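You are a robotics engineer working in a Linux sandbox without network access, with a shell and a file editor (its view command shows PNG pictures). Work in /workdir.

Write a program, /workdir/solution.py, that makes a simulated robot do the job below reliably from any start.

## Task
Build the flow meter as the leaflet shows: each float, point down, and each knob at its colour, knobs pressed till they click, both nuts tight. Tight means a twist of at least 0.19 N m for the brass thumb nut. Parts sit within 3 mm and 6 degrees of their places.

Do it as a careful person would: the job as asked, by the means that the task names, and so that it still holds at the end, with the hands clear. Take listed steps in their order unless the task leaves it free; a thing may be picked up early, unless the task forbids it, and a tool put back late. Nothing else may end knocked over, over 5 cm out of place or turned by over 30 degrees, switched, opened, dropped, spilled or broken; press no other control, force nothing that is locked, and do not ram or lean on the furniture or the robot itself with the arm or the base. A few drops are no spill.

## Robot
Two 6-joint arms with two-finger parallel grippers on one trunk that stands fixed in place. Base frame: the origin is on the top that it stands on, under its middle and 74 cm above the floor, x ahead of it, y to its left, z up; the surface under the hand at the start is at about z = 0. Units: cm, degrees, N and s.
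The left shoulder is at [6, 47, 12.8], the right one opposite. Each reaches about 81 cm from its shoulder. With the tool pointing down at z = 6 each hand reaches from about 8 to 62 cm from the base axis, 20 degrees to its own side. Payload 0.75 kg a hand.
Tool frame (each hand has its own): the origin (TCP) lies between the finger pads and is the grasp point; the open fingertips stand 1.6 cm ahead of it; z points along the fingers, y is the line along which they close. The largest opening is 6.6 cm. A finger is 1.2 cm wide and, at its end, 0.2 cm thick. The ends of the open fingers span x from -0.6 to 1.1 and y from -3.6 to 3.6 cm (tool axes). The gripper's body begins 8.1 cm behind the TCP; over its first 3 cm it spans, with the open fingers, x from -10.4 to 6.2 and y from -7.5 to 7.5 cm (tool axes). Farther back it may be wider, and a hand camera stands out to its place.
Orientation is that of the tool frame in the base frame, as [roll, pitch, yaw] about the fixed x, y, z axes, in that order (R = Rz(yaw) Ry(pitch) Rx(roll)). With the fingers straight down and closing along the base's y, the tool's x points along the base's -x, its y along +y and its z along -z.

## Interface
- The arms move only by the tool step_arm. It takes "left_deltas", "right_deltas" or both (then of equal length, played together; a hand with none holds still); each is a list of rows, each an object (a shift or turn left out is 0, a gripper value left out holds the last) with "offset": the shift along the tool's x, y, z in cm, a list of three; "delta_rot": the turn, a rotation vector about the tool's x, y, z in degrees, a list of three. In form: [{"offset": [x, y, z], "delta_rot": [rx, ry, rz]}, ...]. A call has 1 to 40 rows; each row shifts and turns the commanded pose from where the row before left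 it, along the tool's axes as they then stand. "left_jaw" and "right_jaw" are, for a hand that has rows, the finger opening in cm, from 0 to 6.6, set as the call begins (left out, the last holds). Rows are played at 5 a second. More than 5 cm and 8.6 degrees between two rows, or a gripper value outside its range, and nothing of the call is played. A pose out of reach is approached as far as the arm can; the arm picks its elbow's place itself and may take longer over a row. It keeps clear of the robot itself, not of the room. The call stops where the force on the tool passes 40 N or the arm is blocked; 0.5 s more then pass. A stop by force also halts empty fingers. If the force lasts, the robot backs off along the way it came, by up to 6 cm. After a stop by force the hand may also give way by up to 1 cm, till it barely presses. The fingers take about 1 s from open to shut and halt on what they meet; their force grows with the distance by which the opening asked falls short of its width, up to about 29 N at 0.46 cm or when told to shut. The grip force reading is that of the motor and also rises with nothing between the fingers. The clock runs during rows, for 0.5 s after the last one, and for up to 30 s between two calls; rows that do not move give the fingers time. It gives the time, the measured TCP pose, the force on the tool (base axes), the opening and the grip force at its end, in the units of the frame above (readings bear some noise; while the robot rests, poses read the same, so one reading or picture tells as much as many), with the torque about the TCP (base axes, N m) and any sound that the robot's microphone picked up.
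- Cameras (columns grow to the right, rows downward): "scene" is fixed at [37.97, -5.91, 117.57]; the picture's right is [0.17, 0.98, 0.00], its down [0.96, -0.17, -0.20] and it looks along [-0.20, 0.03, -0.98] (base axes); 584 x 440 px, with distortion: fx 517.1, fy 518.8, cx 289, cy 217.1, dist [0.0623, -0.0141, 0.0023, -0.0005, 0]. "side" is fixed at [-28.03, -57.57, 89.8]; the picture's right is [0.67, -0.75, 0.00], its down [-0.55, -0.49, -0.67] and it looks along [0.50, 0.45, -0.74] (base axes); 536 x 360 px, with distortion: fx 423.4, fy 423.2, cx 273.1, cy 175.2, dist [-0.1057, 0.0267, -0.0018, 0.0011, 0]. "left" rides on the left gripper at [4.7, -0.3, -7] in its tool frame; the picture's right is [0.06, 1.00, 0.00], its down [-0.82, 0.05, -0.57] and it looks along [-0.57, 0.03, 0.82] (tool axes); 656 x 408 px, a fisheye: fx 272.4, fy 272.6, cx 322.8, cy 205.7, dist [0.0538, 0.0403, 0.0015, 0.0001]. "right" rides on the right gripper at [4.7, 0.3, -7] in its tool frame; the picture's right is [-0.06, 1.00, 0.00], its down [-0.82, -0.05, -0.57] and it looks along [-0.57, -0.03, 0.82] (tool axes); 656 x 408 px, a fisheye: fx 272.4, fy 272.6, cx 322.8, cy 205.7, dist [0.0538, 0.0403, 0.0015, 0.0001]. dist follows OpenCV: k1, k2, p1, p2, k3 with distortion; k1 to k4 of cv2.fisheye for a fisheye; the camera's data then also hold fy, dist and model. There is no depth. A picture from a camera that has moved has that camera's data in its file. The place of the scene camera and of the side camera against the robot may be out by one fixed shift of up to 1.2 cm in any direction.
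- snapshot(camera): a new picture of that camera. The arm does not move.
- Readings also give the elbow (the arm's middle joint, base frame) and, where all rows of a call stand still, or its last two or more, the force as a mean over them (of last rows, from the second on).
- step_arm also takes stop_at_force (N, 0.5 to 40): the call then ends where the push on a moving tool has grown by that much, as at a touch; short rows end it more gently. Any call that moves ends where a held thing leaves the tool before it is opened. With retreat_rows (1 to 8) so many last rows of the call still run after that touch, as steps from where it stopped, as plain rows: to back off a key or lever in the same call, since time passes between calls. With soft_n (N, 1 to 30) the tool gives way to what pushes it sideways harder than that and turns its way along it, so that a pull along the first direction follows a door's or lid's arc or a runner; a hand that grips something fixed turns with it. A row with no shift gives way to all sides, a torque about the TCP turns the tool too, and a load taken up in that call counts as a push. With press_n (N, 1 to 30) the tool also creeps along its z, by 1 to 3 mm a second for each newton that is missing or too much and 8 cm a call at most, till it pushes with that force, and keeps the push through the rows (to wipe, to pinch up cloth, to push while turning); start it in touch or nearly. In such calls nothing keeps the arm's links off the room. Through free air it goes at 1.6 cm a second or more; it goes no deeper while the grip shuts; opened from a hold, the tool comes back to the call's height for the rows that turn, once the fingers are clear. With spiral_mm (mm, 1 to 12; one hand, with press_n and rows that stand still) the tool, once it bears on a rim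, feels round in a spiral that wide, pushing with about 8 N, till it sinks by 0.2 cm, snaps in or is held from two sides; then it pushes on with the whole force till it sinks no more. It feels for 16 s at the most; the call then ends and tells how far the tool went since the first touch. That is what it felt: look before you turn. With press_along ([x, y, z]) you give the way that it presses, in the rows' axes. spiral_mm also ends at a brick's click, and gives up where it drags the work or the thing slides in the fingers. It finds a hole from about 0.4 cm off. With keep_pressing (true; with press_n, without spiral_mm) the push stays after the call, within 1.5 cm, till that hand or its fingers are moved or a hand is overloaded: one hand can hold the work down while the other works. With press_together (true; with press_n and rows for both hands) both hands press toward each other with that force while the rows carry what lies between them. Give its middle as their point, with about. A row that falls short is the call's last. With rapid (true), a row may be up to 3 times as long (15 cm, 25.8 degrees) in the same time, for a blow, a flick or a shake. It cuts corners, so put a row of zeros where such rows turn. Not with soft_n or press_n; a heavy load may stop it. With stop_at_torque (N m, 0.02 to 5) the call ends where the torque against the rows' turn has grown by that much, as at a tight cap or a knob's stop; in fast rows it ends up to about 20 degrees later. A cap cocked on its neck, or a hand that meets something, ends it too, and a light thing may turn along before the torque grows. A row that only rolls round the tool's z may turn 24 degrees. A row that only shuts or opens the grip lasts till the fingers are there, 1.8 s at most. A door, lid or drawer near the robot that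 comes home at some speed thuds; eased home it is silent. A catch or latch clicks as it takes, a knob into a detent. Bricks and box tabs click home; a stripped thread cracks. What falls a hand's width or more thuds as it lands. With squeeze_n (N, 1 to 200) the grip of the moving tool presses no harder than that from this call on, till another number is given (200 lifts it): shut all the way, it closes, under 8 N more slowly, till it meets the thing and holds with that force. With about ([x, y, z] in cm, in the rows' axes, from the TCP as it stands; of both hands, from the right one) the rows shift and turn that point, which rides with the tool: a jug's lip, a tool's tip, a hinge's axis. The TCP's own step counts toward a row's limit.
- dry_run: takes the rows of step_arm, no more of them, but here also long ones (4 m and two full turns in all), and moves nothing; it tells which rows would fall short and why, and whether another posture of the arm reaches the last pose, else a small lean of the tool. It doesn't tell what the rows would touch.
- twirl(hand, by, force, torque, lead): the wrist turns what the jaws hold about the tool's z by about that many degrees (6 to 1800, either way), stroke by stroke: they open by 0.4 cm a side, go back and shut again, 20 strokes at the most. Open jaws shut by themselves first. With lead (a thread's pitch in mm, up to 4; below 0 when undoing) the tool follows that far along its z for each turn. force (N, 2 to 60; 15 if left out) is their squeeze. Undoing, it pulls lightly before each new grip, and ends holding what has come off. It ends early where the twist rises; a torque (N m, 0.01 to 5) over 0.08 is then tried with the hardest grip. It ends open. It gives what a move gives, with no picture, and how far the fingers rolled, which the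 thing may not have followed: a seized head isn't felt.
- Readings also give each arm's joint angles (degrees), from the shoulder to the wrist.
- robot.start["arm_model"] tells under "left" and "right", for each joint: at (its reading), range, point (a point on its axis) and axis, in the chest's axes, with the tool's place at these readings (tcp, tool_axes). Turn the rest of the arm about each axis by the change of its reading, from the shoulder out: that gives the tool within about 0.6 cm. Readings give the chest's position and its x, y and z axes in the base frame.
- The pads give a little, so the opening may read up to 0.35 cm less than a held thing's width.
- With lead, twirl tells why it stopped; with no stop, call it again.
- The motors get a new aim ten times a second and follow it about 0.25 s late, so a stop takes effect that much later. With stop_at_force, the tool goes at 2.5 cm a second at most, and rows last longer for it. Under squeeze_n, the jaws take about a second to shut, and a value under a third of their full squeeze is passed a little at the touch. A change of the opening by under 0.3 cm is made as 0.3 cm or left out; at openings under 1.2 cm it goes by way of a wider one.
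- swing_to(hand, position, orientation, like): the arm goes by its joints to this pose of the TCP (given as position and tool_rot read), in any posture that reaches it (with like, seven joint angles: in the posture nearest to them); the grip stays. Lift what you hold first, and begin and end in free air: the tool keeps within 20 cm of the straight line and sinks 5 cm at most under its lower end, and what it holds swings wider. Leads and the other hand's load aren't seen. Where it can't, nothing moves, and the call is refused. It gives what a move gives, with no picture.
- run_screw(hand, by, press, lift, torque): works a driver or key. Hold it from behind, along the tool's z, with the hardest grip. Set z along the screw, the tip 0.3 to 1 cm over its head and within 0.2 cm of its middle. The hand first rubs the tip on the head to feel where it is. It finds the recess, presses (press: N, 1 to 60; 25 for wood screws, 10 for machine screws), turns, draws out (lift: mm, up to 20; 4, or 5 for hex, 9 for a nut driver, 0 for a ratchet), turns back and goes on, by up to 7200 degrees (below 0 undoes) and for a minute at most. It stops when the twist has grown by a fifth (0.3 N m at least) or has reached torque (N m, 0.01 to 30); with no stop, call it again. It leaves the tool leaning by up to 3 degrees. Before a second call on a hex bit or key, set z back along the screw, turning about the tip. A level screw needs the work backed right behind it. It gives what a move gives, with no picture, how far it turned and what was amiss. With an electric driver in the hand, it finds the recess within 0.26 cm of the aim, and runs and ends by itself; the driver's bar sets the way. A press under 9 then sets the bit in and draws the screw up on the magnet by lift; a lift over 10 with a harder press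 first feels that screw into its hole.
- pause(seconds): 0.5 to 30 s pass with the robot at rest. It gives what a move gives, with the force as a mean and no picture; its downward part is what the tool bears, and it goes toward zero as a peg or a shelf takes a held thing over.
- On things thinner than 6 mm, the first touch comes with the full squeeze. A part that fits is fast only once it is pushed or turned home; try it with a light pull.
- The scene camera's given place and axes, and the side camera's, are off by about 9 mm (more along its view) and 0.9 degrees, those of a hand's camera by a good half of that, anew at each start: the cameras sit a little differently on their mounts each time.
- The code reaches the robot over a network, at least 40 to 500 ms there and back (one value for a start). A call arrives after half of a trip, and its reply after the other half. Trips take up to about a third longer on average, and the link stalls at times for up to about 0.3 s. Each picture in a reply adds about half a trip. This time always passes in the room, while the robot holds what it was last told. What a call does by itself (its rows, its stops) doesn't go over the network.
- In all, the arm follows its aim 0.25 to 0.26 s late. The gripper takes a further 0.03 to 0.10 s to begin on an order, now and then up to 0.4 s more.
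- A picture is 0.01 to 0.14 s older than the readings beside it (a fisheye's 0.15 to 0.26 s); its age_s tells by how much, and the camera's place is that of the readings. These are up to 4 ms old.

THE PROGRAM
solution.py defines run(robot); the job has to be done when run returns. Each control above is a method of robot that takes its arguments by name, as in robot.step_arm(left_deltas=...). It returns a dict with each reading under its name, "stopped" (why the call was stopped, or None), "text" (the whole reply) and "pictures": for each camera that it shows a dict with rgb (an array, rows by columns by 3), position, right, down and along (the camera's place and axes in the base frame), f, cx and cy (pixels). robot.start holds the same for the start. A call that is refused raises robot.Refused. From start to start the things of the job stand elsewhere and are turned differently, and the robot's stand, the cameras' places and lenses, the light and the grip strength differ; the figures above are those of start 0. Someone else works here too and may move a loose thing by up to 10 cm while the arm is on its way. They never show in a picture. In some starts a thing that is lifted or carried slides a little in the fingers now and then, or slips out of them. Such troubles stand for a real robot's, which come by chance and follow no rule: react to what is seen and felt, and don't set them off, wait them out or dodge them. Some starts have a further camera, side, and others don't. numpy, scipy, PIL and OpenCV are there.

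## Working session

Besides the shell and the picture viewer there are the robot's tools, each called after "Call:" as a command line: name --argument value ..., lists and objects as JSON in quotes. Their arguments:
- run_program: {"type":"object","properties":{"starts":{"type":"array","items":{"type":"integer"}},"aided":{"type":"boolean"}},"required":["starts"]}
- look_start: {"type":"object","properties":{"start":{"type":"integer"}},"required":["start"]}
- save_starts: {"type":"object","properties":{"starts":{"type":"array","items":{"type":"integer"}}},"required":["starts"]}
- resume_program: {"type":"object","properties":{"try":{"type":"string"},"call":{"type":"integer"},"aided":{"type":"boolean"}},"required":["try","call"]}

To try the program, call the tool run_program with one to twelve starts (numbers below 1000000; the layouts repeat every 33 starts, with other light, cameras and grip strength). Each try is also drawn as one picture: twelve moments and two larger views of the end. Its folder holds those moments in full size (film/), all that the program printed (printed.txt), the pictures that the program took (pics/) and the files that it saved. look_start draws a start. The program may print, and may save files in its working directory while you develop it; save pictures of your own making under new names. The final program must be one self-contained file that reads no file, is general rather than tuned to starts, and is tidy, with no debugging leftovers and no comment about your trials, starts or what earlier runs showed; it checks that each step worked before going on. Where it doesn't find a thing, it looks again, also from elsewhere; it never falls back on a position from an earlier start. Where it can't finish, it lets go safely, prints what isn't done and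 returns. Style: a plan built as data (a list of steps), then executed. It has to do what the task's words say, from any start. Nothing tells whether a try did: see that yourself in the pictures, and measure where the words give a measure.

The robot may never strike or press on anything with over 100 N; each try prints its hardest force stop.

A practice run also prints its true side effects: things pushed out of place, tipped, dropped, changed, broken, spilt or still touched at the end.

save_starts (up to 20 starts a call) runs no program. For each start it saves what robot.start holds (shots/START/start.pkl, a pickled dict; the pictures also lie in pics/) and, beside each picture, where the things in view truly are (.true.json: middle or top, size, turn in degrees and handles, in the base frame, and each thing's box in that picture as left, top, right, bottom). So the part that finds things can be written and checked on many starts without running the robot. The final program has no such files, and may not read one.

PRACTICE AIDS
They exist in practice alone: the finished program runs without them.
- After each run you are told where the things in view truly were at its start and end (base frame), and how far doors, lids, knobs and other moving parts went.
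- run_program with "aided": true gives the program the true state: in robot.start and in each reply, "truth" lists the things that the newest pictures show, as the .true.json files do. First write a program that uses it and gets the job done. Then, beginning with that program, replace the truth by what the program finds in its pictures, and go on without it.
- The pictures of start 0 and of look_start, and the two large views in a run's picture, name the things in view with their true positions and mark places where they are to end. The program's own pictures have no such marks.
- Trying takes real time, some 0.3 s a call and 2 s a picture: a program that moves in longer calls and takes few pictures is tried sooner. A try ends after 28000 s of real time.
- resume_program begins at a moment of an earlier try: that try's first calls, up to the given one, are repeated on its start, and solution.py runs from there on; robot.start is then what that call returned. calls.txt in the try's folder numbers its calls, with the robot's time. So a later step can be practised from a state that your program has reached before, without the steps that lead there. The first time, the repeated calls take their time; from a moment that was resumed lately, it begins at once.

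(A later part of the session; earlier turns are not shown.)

Call:
run_program --starts '[69,74,77,78,80,81,82,83,84,96,75,95]' --aided true

```text
start 69: the program ran to its end; ended at 1471 s after 962 calls; force stops 0; side effects: none; picture: runs/033_start69/film.png
truly, at the start (base frame, cm): flow tube middle [40.8, 34.9, 5.1], turned -76.0 degrees; red float middle [26.4, 25.4, 1.1], turned -14.0 degrees; outlet stopper middle [18.6, -40.6, 1.1], turned 156.0 degrees; flow tube middle [42.2, 29.6, 5.1], turned -76.0 degrees; yellow float middle [30.6, 16.2, 1.1], turned -141.0 degrees; outlet stopper middle [32.0, -51.0, 2.3], turned -32.0 degrees; flow tube middle [43.6, 24.3, 5.1], turned -76.0 degrees; blue float middle [26.3, 33.8, 1.1], turned -157.0 degrees; outlet stopper middle [19.7, -11.1, 2.3], turned 77.0 degrees; spacer sleeve middle [36.9, -18.8, 4.9], turned -101.0 degrees; spacer sleeve middle [33.4, -36.0, 4.9], turned -101.0 degrees; backing plate middle [38.9, -28.2, 5.3], turned -101.0 degrees; head bar middle [7.6, -22.6, 0.8], turned -58.0 degrees; red valve knob middle [15.3, 4.9, 0.9], turned 4.0 degrees; yellow valve knob middle [1.7, 20.6, 0.9], turned -93.0 degrees; blue valve knob middle [24.2, 14.4, 0.9], turned 134.0 degrees
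truly, at the end (base frame, cm): flow tube middle [32.0, 0.0, 6.5], turned -119.0 degrees; red float middle [32.0, 4.7, 3.1], turned 19.0 degrees; outlet stopper middle [32.0, -4.6, 12.4], turned 65.0 degrees; flow tube middle [32.0, -4.6, 6.5], turned -105.0 degrees; yellow float middle [32.0, 0.0, 3.1], turned -161.0 degrees; outlet stopper middle [32.0, 0.0, 12.4], turned 43.0 degrees; flow tube middle [32.0, 4.6, 6.5], turned -105.0 degrees; blue float middle [32.0, -4.6, 3.1], turned -174.0 degrees; outlet stopper middle [32.0, 4.7, 12.4], turned 92.0 degrees; spacer sleeve middle [32.0, -8.6, 7.7], turned -98.0 degrees; spacer sleeve middle [32.0, 8.6, 7.7], turned -54.0 degrees; backing plate middle [33.8, 0.1, 7.1], turned -90.0 degrees; head bar middle [32.0, 0.0, 12.7], turned -90.0 degrees; red valve knob middle [27.8, 4.6, 3.8], turned -11.0 degrees; yellow valve knob middle [27.8, 0.0, 3.8], turned -78.0 degrees; blue valve knob middle [27.8, -4.6, 3.8], turned 134.0 degrees

start 74: the program ran to its end; ended at 1581 s after 1006 calls; force stops 1, the hardest at 51 N; side effects: none; picture: runs/033_start74/film.png
truly, at the start (base frame, cm): flow tube middle [24.9, 30.5, 5.1], turned -86.0 degrees; red float middle [19.5, 24.6, 2.6], turned -86.0 degrees; outlet stopper middle [7.2, -12.9, 2.3], turned 21.0 degrees; flow tube middle [25.3, 25.1, 5.1], turned -86.0 degrees; yellow float middle [15.9, 11.6, 1.7], turned -171.0 degrees; outlet stopper middle [30.7, -9.9, 2.3], turned 56.0 degrees; flow tube middle [25.7, 19.6, 5.1], turned -86.0 degrees; blue float middle [16.3, 32.2, 1.1], turned 43.0 degrees; outlet stopper middle [22.3, -42.8, 2.3], turned -174.0 degrees; spacer sleeve middle [25.2, -17.4, 4.9], turned -82.0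 degrees; spacer sleeve middle [27.6, -34.8, 4.9], turned -82.0 degrees; backing plate middle [30.1, -25.6, 5.3], turned -82.0 degrees; head bar middle [6.6, -28.5, 0.8], turned 103.0 degrees; red valve knob middle [4.8, 15.3, 0.9], turned -156.0 degrees; yellow valve knob middle [0.1, 25.7, 0.9], turned -151.0 degrees; blue valve knob middle [10.0, 28.1, 0.9], turned -164.0 degrees
truly, at the end (base frame, cm): flow tube middle [22.0, 4.6, 6.5], turned -112.0 degrees; red float middle [22.1, 4.6, 3.1], turned -76.0 degrees; outlet stopper middle [6.5, 17.7, 1.2], turned 91.0 degrees; flow tube middle [22.0, -4.6, 6.5], turned -113.0 degrees; yellow float middle [22.0, 0.0, 3.1], turned -32.0 degrees; outlet stopper middle [19.3, -1.1, 3.7], turned -10.0 degrees; flow tube middle [22.0, 0.0, 6.5], turned -107.0 degrees; outlet stopper middle [22.0, 4.6, 12.4], turned -112.0 degrees; spacer sleeve middle [22.0, 8.6, 7.7], turned -60.0 degrees; spacer sleeve middle [22.0, -8.6, 7.7], turned -74.0 degrees; backing plate middle [23.8, 0.1, 7.1], turned -90.0 degrees; head bar middle [22.0, 0.0, 12.7], turned 90.0 degrees; red valve knob middle [17.8, 4.6, 3.8], turned -156.0 degrees; yellow valve knob middle [17.8, 0.0, 3.8], turned -136.0 degrees; blue valve knob middle [17.8, -4.6, 3.8], turned -163.0 degrees; brass thumb nut middle [22.0, -8.6, 14.2], turned 53.0 degrees
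head bar: something is in the right hand's way
head bar: something is in the right hand's way
head bar: something is in the right hand's way
head bar: the right arm stopped: stopped in row 10 (right hand): the force on the tool passed its limit at 51 N (the readings are from after the stop); the commanded pose is now the measured one

start 77: the program ran to its end; ended at 1693 s after 1101 calls; force stops 0; side effects: none; picture: runs/033_start77/film.png
truly, at the start (base frame, cm): flow tube middle [35.8, 41.5, 5.1], turned -90.0 degrees; red float middle [25.5, 35.2, 1.1], turned -45.0 degrees; outlet stopper middle [15.0, 1.5, 2.3], turned -135.0 degrees; flow tube middle [35.8, 36.0, 5.1], turned -90.0 degrees; yellow float middle [40.9, 32.6, 1.1], turned -19.0 degrees; outlet stopper middle [24.4, -22.0, 2.3], turned 14.0 degrees; flow tube middle [35.8, 30.5, 5.1], turned -90.0 degrees; blue float middle [28.1, 49.5, 1.1], turned 115.0 degrees; outlet stopper middle [35.9, -38.3, 2.3], turned -135.0 degrees; spacer sleeve middle [41.1, -5.6, 4.9], turned -104.0 degrees; spacer sleeve middle [36.9, -22.7, 4.9], turned -104.0 degrees; backing plate middle [42.7, -15.1, 5.3], turned -104.0 degrees; head bar middle [8.2, -20.7, 0.8], turned 78.0 degrees; red valve knob middle [26.9, 24.4, 0.9], turned -114.0 degrees; yellow valve knob middle [24.1, 48.0, 0.9], turned -101.0 degrees; blue valve knob middle [16.2, 32.7, 0.9], turned -59.0 degrees
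truly, at the end (base frame, cm): flow tube middle [32.0, 10.0, 6.5], turned -135.0 degrees; red float middle [32.0, 14.7, 3.1], turned -39.0 degrees; outlet stopper middle [32.0, 14.6, 12.4], turned -105.0 degrees; flow tube middle [32.0, 5.4, 6.5], turned -136.0 degrees; outlet stopper middle [32.0, 5.4, 12.4], turned -5.0 degrees; flow tube middle [32.0, 14.6, 6.5], turned -120.0 degrees; blue float middle [32.0, 5.4, 3.1], turned 106.0 degrees; outlet stopper middle [32.0, 10.0, 12.4], turned -95.0 degrees; spacer sleeve middle [32.0, 18.6, 7.7], turned -90.0 degrees; spacer sleeve middle [32.0, 1.4, 7.7], turned -76.0 degrees; backing plate middle [33.6, 10.1, 7.1], turned -90.0 degrees; head bar middle [32.0, 10.0, 12.7], turned 90.0 degrees; red valve knob middle [27.8, 14.6, 3.8], turned -114.0 degrees; yellow valve knob middle [27.8, 10.0, 3.8], turned -132.0 degrees; blue valve knob middle [27.8, 5.4, 3.8], turned -13.0 degrees; brass thumb nut middle [32.0, 1.4, 14.2], turned -168.0 degrees

start 78: the program ran to its end; ended at 1680 s after 1018 calls; force stops 0; side effects: none; picture: runs/033_start78/film.png
truly, at the start (base frame, cm): flow tube middle [41.1, 35.7, 5.1], turned -107.0 degrees; red float middle [23.5, 39.0, 1.1], turned -144.0 degrees; outlet stopper middle [17.4, 6.8, 2.3], turned 65.0 degrees; flow tube middle [39.4, 30.4, 5.1], turned -107.0 degrees; yellow float middle [26.1, 34.4, 1.1], turned 146.0 degrees; outlet stopper middle [27.6, -21.6, 2.3], turned 18.0 degrees; flow tube middle [37.8, 25.2, 5.1], turned -107.0 degrees; blue float middle [24.1, 42.3, 1.1], turned 36.0 degrees; outlet stopper middle [25.9, -33.9, 2.3], turned 162.0 degrees; spacer sleeve middle [38.9, -7.9, 4.9], turned -84.0 degrees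; spacer sleeve middle [40.6, -25.4, 4.9], turned -84.0 degrees; backing plate middle [43.5, -16.2, 5.3], turned -84.0 degrees; head bar middle [17.0, -20.6, 0.8], turned -68.0 degrees; red valve knob middle [11.9, 22.8, 0.9], turned -72.0 degrees; yellow valve knob middle [17.8, 35.6, 0.9], turned 130.0 degrees; blue valve knob middle [10.1, 34.1, 0.9], turned -84.0 degrees
truly, at the end (base frame, cm): flow tube middle [32.0, 14.6, 6.5], turned -135.0 degrees; red float middle [32.0, 14.6, 3.1], turned -135.0 degrees; outlet stopper middle [32.0, 14.6, 12.4], turned 95.0 degrees; flow tube middle [32.0, 5.4, 6.5], turned -136.0 degrees; yellow float middle [32.0, 10.0, 3.1], turned 142.0 degrees; outlet stopper middle [32.0, 10.0, 12.4], turned 49.0 degrees; flow tube middle [32.0, 10.0, 6.5], turned -135.0 degrees; blue float middle [32.0, 5.4, 3.1], turned 35.0 degrees; outlet stopper middle [32.0, 5.4, 12.4], turned -169.0 degrees; spacer sleeve middle [32.0, 18.6, 7.7], turned -67.0 degrees; spacer sleeve middle [32.0, 1.4, 7.7], turned -54.0 degrees; backing plate middle [33.8, 10.0, 7.1], turned -90.0 degrees; head bar middle [32.0, 10.0, 12.7], turned -90.0 degrees; red valve knob middle [27.8, 14.6, 3.8], turned -87.0 degrees; yellow valve knob middle [27.8, 10.0, 3.8], turned -138.0 degrees; blue valve knob middle [27.8, 5.4, 3.8], turned -174.0 degrees
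yellow knob: the yellow knob is not where it was

start 80: the program ran to its end; ended at 1976 s after 1128 calls; force stops 0; side effects: none; picture: runs/033_start80/film.png
truly, at the start (base frame, cm): flow tube middle [36.3, 33.8, 5.1], turned -70.0 degrees; red float middle [32.7, 26.6, 2.6], turned -70.0 degrees; outlet stopper middle [29.8, -50.1, 2.3], turned 136.0 degrees; flow tube middle [38.1, 28.6, 5.1], turned -70.0 degrees; yellow float middle [28.8, 15.2, 1.1], turned 85.0 degrees; outlet stopper middle [32.8, -42.2, 2.3], turned 11.0 degrees; flow tube middle [40.0, 23.4, 5.1], turned -70.0 degrees; blue float middle [30.8, 31.8, 2.6], turned -70.0 degrees; outlet stopper middle [43.6, -11.7, 2.3], turned 105.0 degrees; spacer sleeve middle [37.9, -18.8, 4.9], turned -88.0 degrees; spacer sleeve middle [38.5, -36.4, 4.9], turned -88.0 degrees; backing plate middle [42.0, -27.5, 5.3], turned -88.0 degrees; head bar middle [14.2, -22.3, 0.8], turned 43.0 degrees; red valve knob middle [18.1, 13.4, 0.9], turned -86.0 degrees; yellow valve knob middle [30.6, 41.4, 0.9], turned 153.0 degrees; blue valve knob middle [0.3, 19.7, 0.9], turned -174.0 degrees
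truly, at the end (base frame, cm): flow tube middle [32.0, 4.6, 6.5], turned -105.0 degrees; red float middle [32.7, 26.6, 2.6], turned -71.0 degrees; outlet stopper middle [29.8, -50.1, 2.3], turned 136.0 degrees; flow tube middle [32.0, 0.0, 6.5], turned -118.0 degrees; yellow float middle [28.8, 15.2, 1.1], turned 85.0 degrees; outlet stopper middle [32.8, -42.2, 2.3], turned 11.0 degrees; flow tube middle [11.5, 2.4, 1.0], turned -151.0 degrees; blue float middle [30.9, 31.8, 2.6], turned -71.0 degrees; outlet stopper middle [43.6, -11.7, 2.3], turned 105.0 degrees; spacer sleeve middle [32.0, -8.6, 7.7], turned -75.0 degrees; spacer sleeve middle [32.0, 8.6, 7.7], turned -53.0 degrees; backing plate middle [41.9, -27.6, 5.3], turned -88.0 degrees; head bar middle [14.2, -22.3, 0.8], turned 43.0 degrees; red valve knob middle [27.8, 4.6, 3.8], turned -101.0 degrees; yellow valve knob middle [27.8, 0.0, 3.8], turned 79.0 degrees; blue valve knob middle [27.8, -4.6, 3.8], turned -143.0 degrees
tube: the tube does not come to rest on its seat
tube: the tube does not come to rest on its seat
tube: the tube does not come to rest on its seat
tube: the tube is not where it was
tube: no tube is to be seen
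tube: no tube is to be seen
tube: no tube is to be seen
tube: no tube is to be seen
tube: no tube is to be seen
tube: no tube is to be seen
tube: no tube is to be seen
tube: no tube is to be seen
Stopped, because no tube is to be seen. Not done: tube, red float, yellow float, blue float, stopper, stopper, stopper, backing plate, head bar, nut, nut, backing plate.

start 81: the program ran to its end; ended at 1325 s after 900 calls; force stops 0; side effects: none; picture: runs/033_start81/film.png
truly, at the start (base frame, cm): flow tube middle [35.8, 41.5, 5.1], turned -90.0 degrees; red float middle [27.2, 36.2, 1.1], turned -172.0 degrees; outlet stopper middle [18.5, -15.3, 2.3], turned 79.0 degrees; flow tube middle [35.8, 36.0, 5.1], turned -90.0 degrees; yellow float middle [26.0, 29.0, 1.1], turned 85.0 degrees; outlet stopper middle [18.1, -37.2, 2.3], turned -8.0 degrees; flow tube middle [35.8, 30.5, 5.1], turned -90.0 degrees; blue float middle [39.5, 37.8, 1.1], turned -12.0 degrees; outlet stopper middle [21.0, -9.1, 2.3], turned 67.0 degrees; spacer sleeve middle [36.6, -5.7, 4.9], turned -89.0 degrees; spacer sleeve middle [36.9, -23.3, 4.9], turned -89.0 degrees; backing plate middle [40.6, -14.4, 5.3], turned -89.0 degrees; head bar middle [13.0, -23.3, 0.8], turned 78.0 degrees; red valve knob middle [11.6, 18.3, 0.9], turned -107.0 degrees; yellow valve knob middle [19.2, 46.8, 0.9], turned -61.0 degrees; blue valve knob middle [19.3, 33.5, 0.9], turned -64.0 degrees
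truly, at the end (base frame, cm): flow tube middle [32.0, 10.0, 6.5], turned -135.0 degrees; red float middle [32.0, 14.5, 3.1], turned 164.0 degrees; outlet stopper middle [32.0, 10.0, 12.4], turned 124.0 degrees; flow tube middle [32.0, 5.4, 6.5], turned -135.0 degrees; yellow float middle [32.0, 10.0, 3.1], turned 98.0 degrees; outlet stopper middle [32.0, 5.4, 12.4], turned -82.0 degrees; flow tube middle [32.0, 14.6, 6.5], turned -105.0 degrees; outlet stopper middle [32.0, 14.6, 12.4], turned 67.0 degrees; spacer sleeve middle [32.0, 18.6, 7.7], turned -45.0 degrees; spacer sleeve middle [32.0, 1.4, 7.7], turned -54.0 degrees; backing plate middle [33.8, 10.0, 7.1], turned -90.0 degrees; head bar middle [32.0, 10.0, 12.7], turned 90.0 degrees; red valve knob middle [27.8, 14.6, 3.8], turned -123.0 degrees; yellow valve knob middle [27.8, 10.0, 3.8], turned -91.0 degrees; blue valve knob middle [27.8, 5.4, 3.8], turned -34.0 degrees; brass thumb nut middle [32.0, 18.6, 14.2], turned 66.0 degrees
stopper: the right arm stopped: out of reach

start 82: the program ran to its end; ended at 1609 s after 986 calls; force stops 0; side effects: none; picture: runs/033_start82/film.png
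truly, at the start (base frame, cm): flow tube middle [36.4, 37.2, 5.1], turned -111.0 degrees; red float middle [28.5, 40.3, 1.1], turned -171.0 degrees; outlet stopper middle [38.7, -17.0, 2.3], turned 30.0 degrees; flow tube middle [34.4, 32.1, 5.1], turned -111.0 degrees; yellow float middle [36.1, 27.4, 1.1], turned 23.0 degrees; outlet stopper middle [8.6, -3.8, 2.3], turned 10.0 degrees; flow tube middle [32.4, 27.0, 5.1], turned -111.0 degrees; blue float middle [21.2, 50.5, 1.1], turned 66.0 degrees; outlet stopper middle [39.1, 9.4, 2.3], turned 125.0 degrees; spacer sleeve middle [30.0, -8.2, 4.9], turned -90.0 degrees; spacer sleeve middle [30.0, -25.8, 4.9], turned -90.0 degrees; backing plate middle [33.8, -17.0, 5.3], turned -90.0 degrees; head bar middle [13.4, -12.3, 0.8], turned 172.0 degrees; red valve knob middle [16.8, 14.1, 0.9], turned 82.0 degrees; yellow valve knob middle [18.4, 43.3, 0.9], turned -93.0 degrees; blue valve knob middle [10.0, 34.3, 0.9], turned -23.0 degrees
truly, at the end (base frame, cm): flow tube middle [27.0, 10.0, 6.5], turned -148.0 degrees; red float middle [27.1, 14.6, 3.1], turned 178.0 degrees; outlet stopper middle [27.0, 5.4, 12.4], turned -30.0 degrees; flow tube middle [27.0, 5.4, 6.5], turned -154.0 degrees; yellow float middle [27.0, 9.9, 3.1], turned 165.0 degrees; outlet stopper middle [27.0, 10.0, 12.4], turned 10.0 degrees; flow tube middle [27.0, 14.6, 6.5], turned -135.0 degrees; blue float middle [27.0, 5.4, 3.1], turned -1.0 degrees; outlet stopper middle [27.0, 14.6, 12.4], turned 109.0 degrees; spacer sleeve middle [27.0, 18.6, 7.7], turned -85.0 degrees; spacer sleeve middle [27.0, 1.4, 7.7], turned -75.0 degrees; backing plate middle [28.6, 10.0, 7.1], turned -90.0 degrees; head bar middle [27.0, 10.0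, 12.7], turned -90.0 degrees; red valve knob middle [22.8, 14.6, 3.8], turned 66.0 degrees; yellow valve knob middle [22.8, 10.0, 3.8], turned -94.0 degrees; blue valve knob middle [22.8, 5.4, 3.8], turned -114.0 degrees
yellow knob: the left arm stopped: out of reach
yellow knob: the left arm stopped: out of reach
yellow knob: the left arm stopped: out of reach
yellow knob: the left arm stopped: out of reach
yellow knob: the left arm stopped: out of reach
yellow knob: the left arm stopped: out of reach

start 83: the program ran to its end; ended at 1615 s after 904 calls; force stops 0; side effects: none; picture: runs/033_start83/film.png
truly, at the start (base frame, cm): flow tube middle [35.8, 31.5, 5.1], turned -90.0 degrees; red float middle [30.0, 26.0, 2.6], turned -90.0 degrees; outlet stopper middle [40.0, -0.8, 2.3], turned 35.0 degrees; flow tube middle [35.8, 26.0, 5.1], turned -90.0 degrees; yellow float middle [33.8, 15.5, 1.1], turned 90.0 degrees; outlet stopper middle [43.4, -36.2, 2.3], turned 18.0 degrees; flow tube middle [35.8, 20.5, 5.1], turned -90.0 degrees; blue float middle [40.7, 30.7, 1.1], turned 167.0 degrees; outlet stopper middle [43.0, -16.5, 2.3], turned -59.0 degrees; spacer sleeve middle [33.2, -16.7, 4.9], turned -88.0 degrees; spacer sleeve middle [33.9, -34.3, 4.9], turned -88.0 degrees; backing plate middle [37.3, -25.3, 5.3], turned -88.0 degrees; head bar middle [17.9, -13.1, 0.8], turned 63.0 degrees; red valve knob middle [20.9, 10.7, 0.9], turned -102.0 degrees; yellow valve knob middle [25.0, 31.9, 0.9], turned 151.0 degrees; blue valve knob middle [22.1, 18.9, 0.9], turned -77.0 degrees
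truly, at the end (base frame, cm): flow tube middle [32.0, 4.6, 6.5], turned -120.0 degrees; red float middle [32.0, 4.7, 3.1], turned -75.0 degrees; outlet stopper middle [32.0, 4.6, 12.4], turned 20.0 degrees; flow tube middle [32.0, -4.6, 6.5], turned -119.0 degrees; yellow float middle [32.1, 0.0, 3.1], turned 96.0 degrees; outlet stopper middle [32.0, 0.0, 12.4], turned 64.0 degrees; flow tube middle [32.0, 0.0, 6.5], turned -106.0 degrees; blue float middle [32.0, -4.6, 3.1], turned 150.0 degrees; outlet stopper middle [32.0, -4.6, 12.4], turned -59.0 degrees; spacer sleeve middle [32.0, 8.6, 7.7], turned -74.0 degrees; spacer sleeve middle [32.0, -8.6, 7.7], turned -53.0 degrees; backing plate middle [33.8, 0.1, 7.1], turned -90.0 degrees; head bar middle [32.0, 0.0, 12.7], turned 90.0 degrees; red valve knob middle [27.8, 4.6, 3.8], turned -117.0 degrees; yellow valve knob middle [27.8, 0.0, 3.8], turned 106.0 degrees; blue valve knob middle [27.8, -4.6, 3.8], turned -91.0 degrees

start 84: the program ran to its end; ended at 1622 s after 1011 calls; force stops 0; side effects: none; picture: runs/033_start84/film.png
truly, at the start (base frame, cm): flow tube middle [43.6, 41.9, 5.1], turned -110.0 degrees; red float middle [25.4, 35.2, 1.1], turned -25.0 degrees; outlet stopper middle [29.5, -4.0, 2.3], turned 88.0 degrees; flow tube middle [41.7, 36.7, 5.1], turned -110.0 degrees; yellow float middle [25.8, 30.1, 1.1], turned 119.0 degrees; outlet stopper middle [28.5, -39.1, 2.3], turned 172.0 degrees; flow tube middle [39.9, 31.5, 5.1], turned -110.0 degrees; blue float middle [37.4, 47.5, 1.1], turned 31.0 degrees; outlet stopper middle [45.2, -10.1, 2.3], turned 33.0 degrees; spacer sleeve middle [36.0, -10.0, 4.9], turned -96.0 degrees; spacer sleeve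 middle [34.1, -27.5, 4.9], turned -96.0 degrees; backing plate middle [38.8, -19.1, 5.3], turned -96.0 degrees; head bar middle [16.9, -20.4, 0.8], turned 41.0 degrees; red valve knob middle [19.2, 18.7, 0.9], turned -36.0 degrees; yellow valve knob middle [21.6, 49.7, 0.9], turned -174.0 degrees; blue valve knob middle [23.3, 25.3, 0.9], turned 100.0 degrees
truly, at the end (base frame, cm): flow tube middle [32.0, 10.0, 6.5], turned -163.0 degrees; red float middle [31.9, 14.6, 3.1], turned -37.0 degrees; outlet stopper middle [32.0, 14.6, 12.4], turned 88.0 degrees; flow tube middle [32.0, 14.6, 6.5], turned -150.0 degrees; yellow float middle [32.0, 10.1, 3.1], turned 152.0 degrees; outlet stopper middle [32.0, 10.0, 12.4], turned -155.0 degrees; flow tube middle [32.0, 5.4, 6.5], turned -152.0 degrees; blue float middle [31.9, 5.4, 3.1], turned 74.0 degrees; outlet stopper middle [32.0, 5.4, 12.4], turned 154.0 degrees; spacer sleeve middle [32.0, 18.6, 7.7], turned -70.0 degrees; spacer sleeve middle [32.0, 1.4, 7.7], turned -75.0 degrees; backing plate middle [33.8, 10.0, 7.1], turned -90.0 degrees; head bar middle [32.0, 10.0, 12.7], turned 90.0 degrees; red valve knob middle [27.8, 14.6, 3.8], turned -66.0 degrees; yellow valve knob middle [27.8, 10.0, 3.8], turned 81.0 degrees; blue valve knob middle [27.8, 5.4, 3.8], turned 85.0 degrees
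backing plate: the backing plate does not sit in its place

start 96: the program ran to its end; ended at 1689 s after 1024 calls; force stops 0; side effects: none; picture: runs/033_start96/film.png
truly, at the start (base frame, cm): flow tube middle [36.5, 27.3, 5.1], turned -67.0 degrees; red float middle [24.5, 24.8, 1.1], turned 133.0 degrees; outlet stopper middle [39.5, 4.0, 2.3], turned 116.0 degrees; flow tube middle [38.6, 22.3, 5.1], turned -67.0 degrees; yellow float middle [31.8, 15.5, 1.1], turned 85.0 degrees; outlet stopper middle [22.4, 1.1, 2.3], turned -142.0 degrees; flow tube middle [40.7, 17.2, 5.1], turned -67.0 degrees; blue float middle [26.7, 34.3, 1.1], turned -152.0 degrees; outlet stopper middle [12.8, -23.0, 0.9], turned 102.0 degrees; spacer sleeve middle [38.7, -16.6, 4.9], turned -108.0 degrees; spacer sleeve middle [33.4, -33.4, 4.9], turned -108.0 degrees; backing plate middle [39.7, -26.2, 5.3], turned -108.0 degrees; head bar middle [4.0, -25.9, 0.8], turned 106.0 degrees; red valve knob middle [9.0, 14.7, 0.9], turned -162.0 degrees; yellow valve knob middle [8.7, 20.5, 0.9], turned 2.0 degrees; blue valve knob middle [17.9, 30.3, 0.9], turned -18.0 degrees
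truly, at the end (base frame, cm): flow tube middle [32.0, -4.6, 6.5], turned -90.0 degrees; outlet stopper middle [32.0, 0.0, 12.4], turned 26.0 degrees; flow tube middle [32.0, 4.6, 6.5], turned -90.0 degrees; outlet stopper middle [32.0, 4.6, 12.4], turned -127.0 degrees; flow tube middle [32.0, 0.0, 6.5], turned -91.0 degrees; blue float middle [32.0, -4.5, 3.1], turned 180.0 degrees; outlet stopper middle [32.0, -4.6, 12.4], turned 89.0 degrees; spacer sleeve middle [32.0, -8.6, 7.7], turned -96.0 degrees; spacer sleeve middle [32.0, 8.6, 7.7], turned -68.0 degrees; backing plate middle [33.8, 0.0, 7.1], turned -90.0 degrees; head bar middle [32.0, 0.0, 12.7], turned 90.0 degrees; red valve knob middle [27.8, 4.6, 3.8], turned -163.0 degrees; yellow valve knob middle [27.8, 0.0, 3.8], turned 2.0 degrees; blue valve knob middle [27.8, -4.6, 3.8], turned -33.0 degrees; brass thumb nut middle [32.0, -8.6, 14.2], turned -163.0 degrees; brass thumb nut middle [32.0, 8.6, 14.2], turned -154.0 degrees
stopper: the stopper does not come to rest on its seat
stopper: the right arm stopped: stopped in row 3 (right hand): the held thing left the tool; the commanded pose is now the measured one

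start 75: the program ran to its end; ended at 1830 s after 1090 calls; force stops 0; side effects: none; picture: runs/033_start75/film.png
truly, at the start (base frame, cm): flow tube middle [38.0, 38.9, 5.1], turned -101.0 degrees; red float middle [39.8, 31.6, 1.1], turned 95.0 degrees; outlet stopper middle [20.5, -30.8, 2.3], turned 154.0 degrees; flow tube middle [36.9, 33.5, 5.1], turned -101.0 degrees; yellow float middle [38.0, 23.8, 1.1], turned 47.0 degrees; outlet stopper middle [38.6, -33.8, 2.3], turned -149.0 degrees; flow tube middle [35.9, 28.1, 5.1], turned -101.0 degrees; blue float middle [41.3, 39.8, 1.1], turned -8.0 degrees; outlet stopper middle [27.6, -20.2, 2.3], turned 33.0 degrees; spacer sleeve middle [38.2, -10.4, 4.9], turned -86.0 degrees; spacer sleeve middle [39.4, -28.0, 4.9], turned -86.0 degrees; backing plate middle [42.6, -18.9, 5.3], turned -86.0 degrees; head bar middle [12.0, -26.5, 0.8], turned -93.0 degrees; red valve knob middle [16.3, 21.9, 0.9], turned 49.0 degrees; yellow valve knob middle [21.6, 34.9, 0.9], turned -90.0 degrees; blue valve knob middle [24.1, 41.8, 0.9], turned -78.0 degrees
truly, at the end (base frame, cm): flow tube middle [32.0, 10.0, 6.5], turned -150.0 degrees; outlet stopper middle [32.0, 14.6, 12.4], turned -146.0 degrees; flow tube middle [32.0, 14.6, 6.5], turned -135.0 degrees; outlet stopper middle [32.0, 10.0, 12.4], turned -119.0 degrees; outlet stopper middle [32.0, 5.4, 12.4], turned 48.0 degrees; spacer sleeve middle [32.0, 18.6, 7.7], turned -70.0 degrees; spacer sleeve middle [32.0, 1.4, 7.7], turned -55.0 degrees; backing plate middle [33.6, 10.0, 7.1], turned -90.0 degrees; head bar middle [32.0, 10.0, 12.7], turned -90.0 degrees; red valve knob middle [27.8, 14.6, 3.8], turned 42.0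 degrees; yellow valve knob middle [27.8, 10.0, 3.8], turned -135.0 degrees; blue valve knob middle [27.8, 5.4, 3.8], turned -138.0 degrees; brass thumb nut middle [32.0, 18.6, 14.2], turned 125.0 degrees; brass thumb nut middle [32.0, 1.4, 14.2], turned -116.0 degrees; flow tube holder middle [33.9, 34.1, 1.1], turned -100.0 degrees; outlet holder middle [38.7, -19.2, 1.1], turned -86.0 degrees
red knob: the red knob is not where it was

start 95: the program ran to its end; ended at 944 s after 640 calls; force stops 0; side effects: none; picture: runs/033_start95/film.png
truly, at the start (base frame, cm): flow tube middle [41.0, 46.5, 5.1], turned -85.0 degrees; red float middle [26.6, 43.6, 1.1], turned -147.0 degrees; outlet stopper middle [21.7, 19.0, 2.3], turned 9.0 degrees; flow tube middle [41.5, 41.0, 5.1], turned -85.0 degrees; yellow float middle [24.4, 36.3, 1.1], turned 62.0 degrees; outlet stopper middle [14.0, -0.9, 1.1], turned 2.0 degrees; flow tube middle [42.0, 35.5, 5.1], turned -85.0 degrees; blue float middle [25.8, 54.1, 1.1], turned -162.0 degrees; outlet stopper middle [32.5, 1.2, 2.3], turned 40.0 degrees; spacer sleeve middle [38.3, -7.1, 4.9], turned -88.0 degrees; spacer sleeve middle [38.8, -24.7, 4.9], turned -88.0 degrees; backing plate middle [42.3, -15.8, 5.3], turned -88.0 degrees; head bar middle [13.9, -10.1, 0.8], turned 1.0 degrees; red valve knob middle [4.0, 31.3, 0.9], turned -99.0 degrees; yellow valve knob middle [29.4, 49.9, 0.9], turned 20.0 degrees; blue valve knob middle [20.9, 34.2, 0.9], turned -137.0 degrees
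truly, at the end (base frame, cm): flow tube middle [32.0, 15.0, 6.5], turned -135.0 degrees; red float middle [31.9, 19.6, 3.1], turned -142.0 degrees; outlet stopper middle [32.0, 19.6, 12.4], turned 23.0 degrees; flow tube middle [32.0, 19.6, 6.5], turned -120.0 degrees; yellow float middle [32.1, 15.1, 3.1], turned 67.0 degrees; outlet stopper middle [32.0, 10.4, 12.4], turned -125.0 degrees; flow tube middle [32.0, 10.4, 6.5], turned -136.0 degrees; outlet stopper middle [32.0, 15.0, 12.4], turned 25.0 degrees; spacer sleeve middle [32.0, 23.6, 7.7], turned -72.0 degrees; spacer sleeve middle [32.0, 6.4, 7.7], turned -53.0 degrees; backing plate middle [11.8, 4.1, 4.7], turned -44.0 degrees; head bar middle [13.9, -10.1, 0.8], turned 1.0 degrees; red valve knob middle [27.8, 19.6, 3.8], turned -85.0 degrees; yellow valve knob middle [27.8, 15.0, 3.8], turned -11.0 degrees; blue valve knob middle [27.8, 10.4, 3.8], turned -107.0 degrees; brass thumb nut middle [23.7, -17.5, 0.7], turned 125.0 degrees
backing plate: the backing plate is held awkwardly
backing plate: the backing plate is held awkwardly
backing plate: the backing plate is held awkwardly
backing plate: the backing plate is held awkwardly
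backing plate: the backing plate is held awkwardly
backing plate: the backing plate is held awkwardly
backing plate: the backing plate is held awkwardly
backing plate: the backing plate is held awkwardly
backing plate: the backing plate is held awkwardly
Stopped, because the backing plate is held awkwardly. Not done: backing plate, head bar, nut, nut, backing plate.
```

```bash
cd /workdir && cat tmp/st.py; python3 tmp/st.py 033_start74 11 4 | cut -c1-200 | head -90
```

```text
import sys,re
run,k=sys.argv[1],int(sys.argv[2]); n=int(sys.argv[3]) if len(sys.argv)>3 else 99; on=False; c=0; prev=None
for l in open('/workdir/runs/%s/log.txt'%run):
    if 'STEP' in l: on=('STEP %d '%k) in l; continue
    if on and 'stock' not in l:
        key=(l.split()[0],l.split()[2])
        if key==prev and key[1]=='load' and len(sys.argv)<5: continue
        prev=key; l=re.sub(r'\s+',' ',l).replace('[ ','[').replace(' ]',']'); l=l.split(' ',3); print(l[1] if l[0]=='' else l[0],*(l[3:] if l[0]=='' else l[2:])); c+=1
        if c>=n: break
515 stopper right cost 0.7 final True lean 0 0 at [22.49 -42.59 2.4] opening 3.7 
518 stopper 0.95/49 [0.04 -0.01 -0. -0.02 -0.02 -0.] | err [0.28 0.04 0.1] tilt 0/0 
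523 stopper 0.86/50 [0.06 0.01 -0.03 -0.03 -0.1 0.] | err [0.33 0.06 0.07] tilt 0/0 
524 grip off [0.25 0.02 0.14 -0.02 -0.4 -0.01] width 2.15 force 32.6 
```

View /workdir/runs/033_start74/film.png

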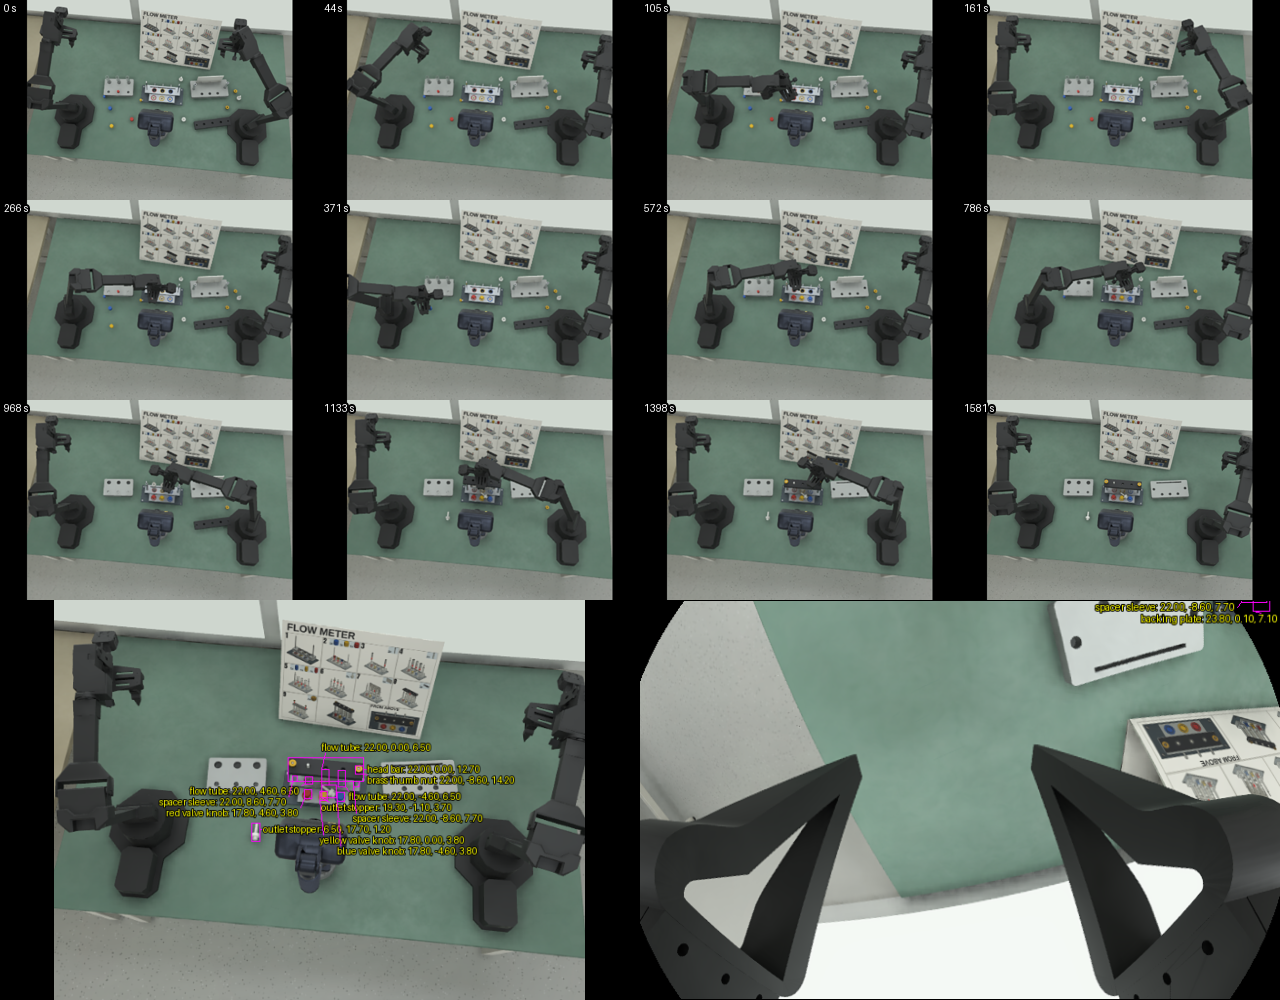

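```bash
cd /workdir && python3 tmp/st.py 033_start74 15 70 | cut -c1-220; cat tmp/tr.py
```

```text
650 head bar right cost 0.9 final True lean 0 0 at [6.63 -28.4 0.8] opening 5.8 
653 head bar 0.69/81 [0.1 0.09 0.04 -0.03 -0.01 0.02] | err [0.14 0.04 0.04] tilt 0/0 
657 head bar 0.65/73 [-0. -0.12 0.11 0.25 0.02 0.03] | err [0.16 -0.08 0.14] tilt 0/0 
658 grip off [-0. -0.12 0.22 0.46 0.15 -0.17] width 4.37 force 32.7 
661 load 0.03/3 [0.01 0.04 0.02 0.02 -0.36 0.08] w 4.37 | err [0.18 -0.09 0.05] tilt 1/22 
665 load 0.01/2 [0. 0. 0.01 -0. 1.42 0.03] w 4.37 | err [0.03 0.15 0.02] tilt 2/44 
665 meter 0.00/0 [-21.96 -0.04 -0.03 0. 0. -0.35] 
668 load 0.04/5 [-0. -0.02 -0. -0.01 -0.07 -0.07] w 4.37 | err [0.09 0.1 0.01] tilt 1/34 
668 meter 0.00/0 [-21.96 -0.04 -0.03 0. 0. -0.35] 
672 TROUBLE head bar: something is in the right hand's way 
679 load 0.06/7 [0.03 -0.05 0.03 -0.02 -0.46 -0.2] w 4.37 | err [0.17 0.13 -0.05] tilt 1/36 
679 meter 0.98/19 [0.03 -0. -0.01 0.01 0. 0.05] 
682 load 0.04/5 [-0.02 -0.02 -0. -0.01 0.18 -0.02] w 4.37 | err [0.08 0.18 -0.02] tilt 1/37 
682 meter 0.97/24 [0.04 0.01 -0. 0.02 0.01 0.07] 
686 TROUBLE head bar: something is in the right hand's way 
693 load 0.04/4 [0.01 0.01 0. 0. 1.17 0.05] w 4.37 | err [0.1 0.07 -0.08] tilt 2/39 
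693 meter 0.97/20 [0.02 -0. -0.01 0.01 0. 0.05] 
696 load 0.05/6 [0.02 -0.01 0.02 -0. 0.33 -0.02] w 4.37 | err [0.13 -0.08 -0.1] tilt 0/38 
696 meter 0.97/23 [0.03 0.01 -0. 0.01 0.01 0.04] 
701 TROUBLE head bar: something is in the right hand's way 
706 TROUBLE head bar: the right arm stopped: stopped in row 10 (right hand): the force on the tool passed its limit at 51 N (the readings are from after the stop); the commanded pose is now the measured one 
713 load 0.32/37 [0.01 -0.05 0. 0.05 -3.64 0.98] w 4.37 | err [0.1 -0.44 -0.04] tilt 2/1 
713 meter 0.01/0 [0. -0. -0. 0. 0. 0.] 
716 load 0.33/37 [0.05 -0.05 0.01 0.03 -3.78 0.93] w 4.37 | err [0.12 -0.52 -0.08] tilt 3/1 
716 meter 0.77/17 [0.02 -0. -0.01 0.01 0. 0.05] 
719 settled [0.02 -0.04 3.31 0.09 -0.19] F [3.5, 9.4, 0.5] 4.37 
721 plunged [-0.08 -0.05 2.91 0.5 -0.16] F [2.8, 6.7, 8.3] 4.37 
724 load 0.38/43 [-0.08 -0.04 -0.01 0.02 -1.63 0.85] w 4.37 | err [0.08 -0.34 -0.05] tilt 2/1 
732 settled [0.12 -0.08 3.35 -0.04 0.] F [3.4, 7.3, 0.4] 4.37 
734 plunged [0.11 0.11 2.89 0.58 -0.15] F [-0.5, 0.8, 5.2] 4.37 
737 load 0.38/43 [0. -0.05 0.01 0. -1.91 0.68] w 4.37 | err [0.06 -0.37 -0.03] tilt 2/1 
742 settled [-0.02 0.02 3.48 -0.01 -0.1] F [2.9, 8.3, 1.1] 4.37 
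744 plunged [-0.02 0.15 2.9 0.91 -0.23] F [-0.3, -0.8, 3.2] 4.37 
745 spiral [-0.03 -0.45 -0.06 -1.27 0.21] F [1.0, 4.1, 4.2] 4.37 ['the right tool went since the first touch: [0.03, -0.53, -2.96]', 'stopped in row 1 (right hand): it sank and bears again, or is held from two sides; the
746 push 5 [0.03 -0.39 -0.06 -0.99 0.34] F [-3.6, 0.4, 21.6] 4.37 
747 push 8 [0.04 -0.38 -0.06 -0.9 0.45] F [-2.6, 0.0, 26.4] 4.37 
748 release [0.05 -0.38 -0.05 -0.93 0.65] F [-3.1, -1.4, 16.2] 4.37 
752 seat 0.69/63 [-0. -0.08 0.12 0.25 -0.12 -0.03] | err [0.02 -0.08 0.13] tilt 0/0 
# truth track of one thing: tr.py RUN name [from]
import sys; sys.path.insert(0,'/workdir')
from devlib import load
import numpy as np
st,calls=load('/workdir/runs/'+sys.argv[1]); last=None; a=int(sys.argv[3]) if len(sys.argv)>3 else 0; b=int(sys.argv[4]) if len(sys.argv)>4 else 9999
for i,(n,kw,r) in enumerate(calls):
    if isinstance(r,str) or not a<=i+1<=b: continue
    T=[(tuple(t['centre']),t.get('tilt'),t.get('yaw',t.get('turn'))) for t in r.get('truth') or [] if sys.argv[2] in t['name'] and 'holder' not in t['name']]
    if T and T!=last: print(i+1,n,*T)
    last=T or last
```

```bash
cd /workdir && python3 tmp/tr.py 033_start74 bar 655 668; python3 tmp/st.py 033_start80 7 60 | cut -c1-200; python3 tmp/tr.py 033_start80 tube 360 470 | cut -c1-200 | awk 'NR%2==0' | head -40
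```

```text
655 step_arm ((6.6, -28.5, 0.8), 0, 103.0)
659 step_arm ((6.7, -28.9, 5.6), 22, 104.0)
660 pause ((6.7, -28.9, 5.7), 22, 104.0)
662 step_arm ((6.7, -29.2, 11.7), 46, 105.0)
663 step_arm ((20.9, -0.2, 18.2), 44, 91.0)
664 pause ((20.9, -0.1, 18.2), 44, 91.0)
665 snapshot ((21.0, -0.1, 18.2), 44, 91.0)
666 step_arm ((21.1, 0.4, 17.0), 34, 91.0)
667 pause ((21.2, 0.4, 17.0), 34, 90.0)
566 tube right cost 0.7 final True lean 0 0 at [12. 0. 4.5] opening 3.4 
569 tube 0.13/20 [0.19 0.86 -0. 0.02 -0.01 0.] | err [0.47 -1.94 3.5] tilt 0/90 
569 TROUBLE tube: the tube is not where it was 
639 TROUBLE tube: no tube is to be seen 
708 TROUBLE tube: no tube is to be seen 
776 TROUBLE tube: no tube is to be seen 
846 TROUBLE tube: no tube is to be seen 
915 TROUBLE tube: no tube is to be seen 
985 TROUBLE tube: no tube is to be seen 
1055 TROUBLE tube: no tube is to be seen 
1125 TROUBLE tube: no tube is to be seen 
1128 END real 2007 
362 step_arm ((31.9, 4.7, 8.3), 0, -105.0) ((38.1, 28.7, 5.1), 0, -70.0) ((40.0, 23.5, 5.1), 0, -70.0)
364 step_arm ((32.0, 4.7, 7.5), 0, -105.0) ((38.1, 28.7, 5.1), 0, -70.0) ((40.0, 23.5, 5.1), 0, -70.0)
366 step_arm ((32.0, 4.7, 6.5), 1, -105.0) ((38.1, 28.7, 5.1), 0, -70.0) ((40.0, 23.5, 5.1), 0, -70.0)
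383 step_arm ((32.0, 4.6, 6.5), 0, -105.0) ((38.1, 28.7, 5.1), 0, -70.0) ((40.0, 23.6, 5.1), 1, -70.0)
385 pause ((32.0, 4.6, 6.5), 0, -105.0) ((38.0, 28.8, 5.1), 0, -70.0) ((39.9, 23.8, 9.7), 1, -70.0)
390 step_arm ((32.0, 4.6, 6.5), 0, -105.0) ((38.0, 28.8, 5.1), 0, -70.0) ((32.2, 0.2, 9.1), 1, -90.0)
394 step_arm ((32.0, 4.6, 6.5), 0, -105.0) ((38.0, 28.8, 5.1), 0, -70.0) ((32.0, 0.1, 8.6), 0, -91.0)
396 step_arm ((32.0, 4.6, 6.5), 0, -105.0) ((38.0, 28.8, 5.1), 0, -70.0) ((31.8, 0.0, 7.9), 0, -91.0)
398 step_arm ((32.0, 4.6, 6.5), 0, -105.0) ((38.0, 28.8, 5.1), 0, -70.0) ((32.0, -0.1, 8.6), 1, -91.0)
400 step_arm ((32.0, 4.6, 6.5), 0, -105.0) ((38.0, 28.8, 5.1), 0, -70.0) ((32.0, -0.1, 8.5), 1, -91.0)
402 step_arm ((32.0, 4.6, 6.5), 0, -105.0) ((38.0, 28.8, 5.1), 0, -70.0) ((32.2, 0.2, 7.9), 1, -90.0)
405 pause ((32.0, 4.6, 6.5), 0, -105.0) ((38.0, 28.8, 5.1), 0, -70.0) ((32.1, 0.4, 9.1), 1, -91.0)
408 step_arm ((32.0, 4.6, 6.5), 0, -105.0) ((38.0, 28.8, 5.1), 0, -70.0) ((32.1, 0.1, 8.2), 0, -91.0)
410 step_arm ((32.0, 4.6, 6.5), 0, -105.0) ((38.0, 28.8, 5.1), 0, -70.0) ((32.0, 0.2, 8.3), 0, -91.0)
412 step_arm ((32.0, 4.6, 6.5), 0, -105.0) ((38.0, 28.8, 5.1), 0, -70.0) ((32.1, 0.1, 8.0), 0, -91.0)
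414 step_arm ((32.0, 4.6, 6.5), 0, -105.0) ((38.0, 28.8, 5.1), 0, -70.0) ((31.9, 0.3, 8.9), 0, -91.0)
418 step_arm ((32.0, 4.6, 6.5), 0, -105.0) ((38.0, 28.8, 5.1), 0, -70.0) ((31.9, 0.0, 8.5), 0, -91.0)
420 step_arm ((32.0, 4.6, 6.5), 0, -105.0) ((38.0, 28.8, 5.1), 0, -70.0) ((31.9, 0.1, 8.3), 0, -91.0)
422 step_arm ((32.0, 4.6, 6.5), 0, -105.0) ((38.0, 28.8, 5.1), 0, -70.0) ((32.0, 0.3, 8.1), 1, -91.0)
424 step_arm ((32.0, 4.6, 6.5), 0, -105.0) ((38.0, 28.8, 5.1), 0, -70.0) ((31.9, 0.1, 8.4), 0, -91.0)
426 step_arm ((32.0, 4.6, 6.5), 0, -105.0) ((38.0, 28.8, 5.1), 0, -70.0) ((32.0, 0.0, 7.7), 0, -91.0)
428 step_arm ((32.0, 4.6, 6.5), 0, -105.0) ((38.0, 28.8, 5.1), 0, -70.0) ((32.2, -0.3, 6.6), 5, -93.0)
430 step_arm ((32.0, 4.6, 6.5), 0, -105.0) ((38.0, 28.8, 5.1), 0, -70.0) ((32.2, -0.3, 6.6), 5, -93.0)
432 pause ((32.0, 4.6, 6.5), 0, -105.0) ((38.0, 28.8, 5.1), 0, -70.0) ((32.2, -0.4, 6.6), 7, -92.0)
438 step_arm ((32.0, 4.6, 6.5), 0, -105.0) ((38.0, 28.8, 5.1), 0, -70.0) ((32.1, 0.8, 11.6), 10, -91.0)
444 step_arm ((32.0, 4.6, 6.5), 0, -105.0) ((38.0, 28.8, 5.1), 0, -70.0) ((31.5, 0.7, 11.8), 8, -92.0)
450 step_arm ((32.0, 4.6, 6.5), 0, -105.0) ((38.0, 28.8, 5.1), 0, -70.0) ((31.7, 0.5, 10.5), 8, -92.0)
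452 step_arm ((32.0, 4.6, 6.5), 0, -105.0) ((38.0, 28.8, 5.1), 0, -70.0) ((31.9, 0.6, 9.9), 8, -92.0)
454 step_arm ((32.0, 4.6, 6.5), 0, -105.0) ((38.0, 28.8, 5.1), 0, -70.0) ((31.8, 0.4, 10.5), 7, -92.0)
456 step_arm ((32.0, 4.6, 6.5), 0, -105.0) ((38.0, 28.8, 5.1), 0, -70.0) ((31.8, 0.5, 10.6), 8, -92.0)
458 step_arm ((32.0, 4.6, 6.5), 0, -105.0) ((38.0, 28.8, 5.1), 0, -70.0) ((31.7, 0.5, 10.6), 8, -92.0)
460 step_arm ((32.0, 4.6, 6.5), 0, -105.0) ((38.0, 28.8, 5.1), 0, -70.0) ((31.6, 0.5, 7.9), 8, -92.0)
462 step_arm ((32.0, 4.6, 6.5), 0, -105.0) ((38.0, 28.8, 5.1), 0, -70.0) ((32.0, 0.0, 7.8), 15, -93.0)
466 pause ((32.0, 4.6, 6.5), 0, -105.0) ((38.0, 28.8, 5.1), 0, -70.0) ((32.2, -0.4, 7.8), 18, -94.0)
468 pause ((32.0, 4.6, 6.5), 0, -105.0) ((38.0, 28.8, 5.1), 0, -70.0) ((32.0, -0.2, 12.5), 18, -94.0)
470 step_arm ((32.0, 4.6, 6.5), 0, -105.0) ((38.0, 28.8, 5.1), 0, -70.0) ((31.6, 0.8, 12.4), 21, -94.0)
```

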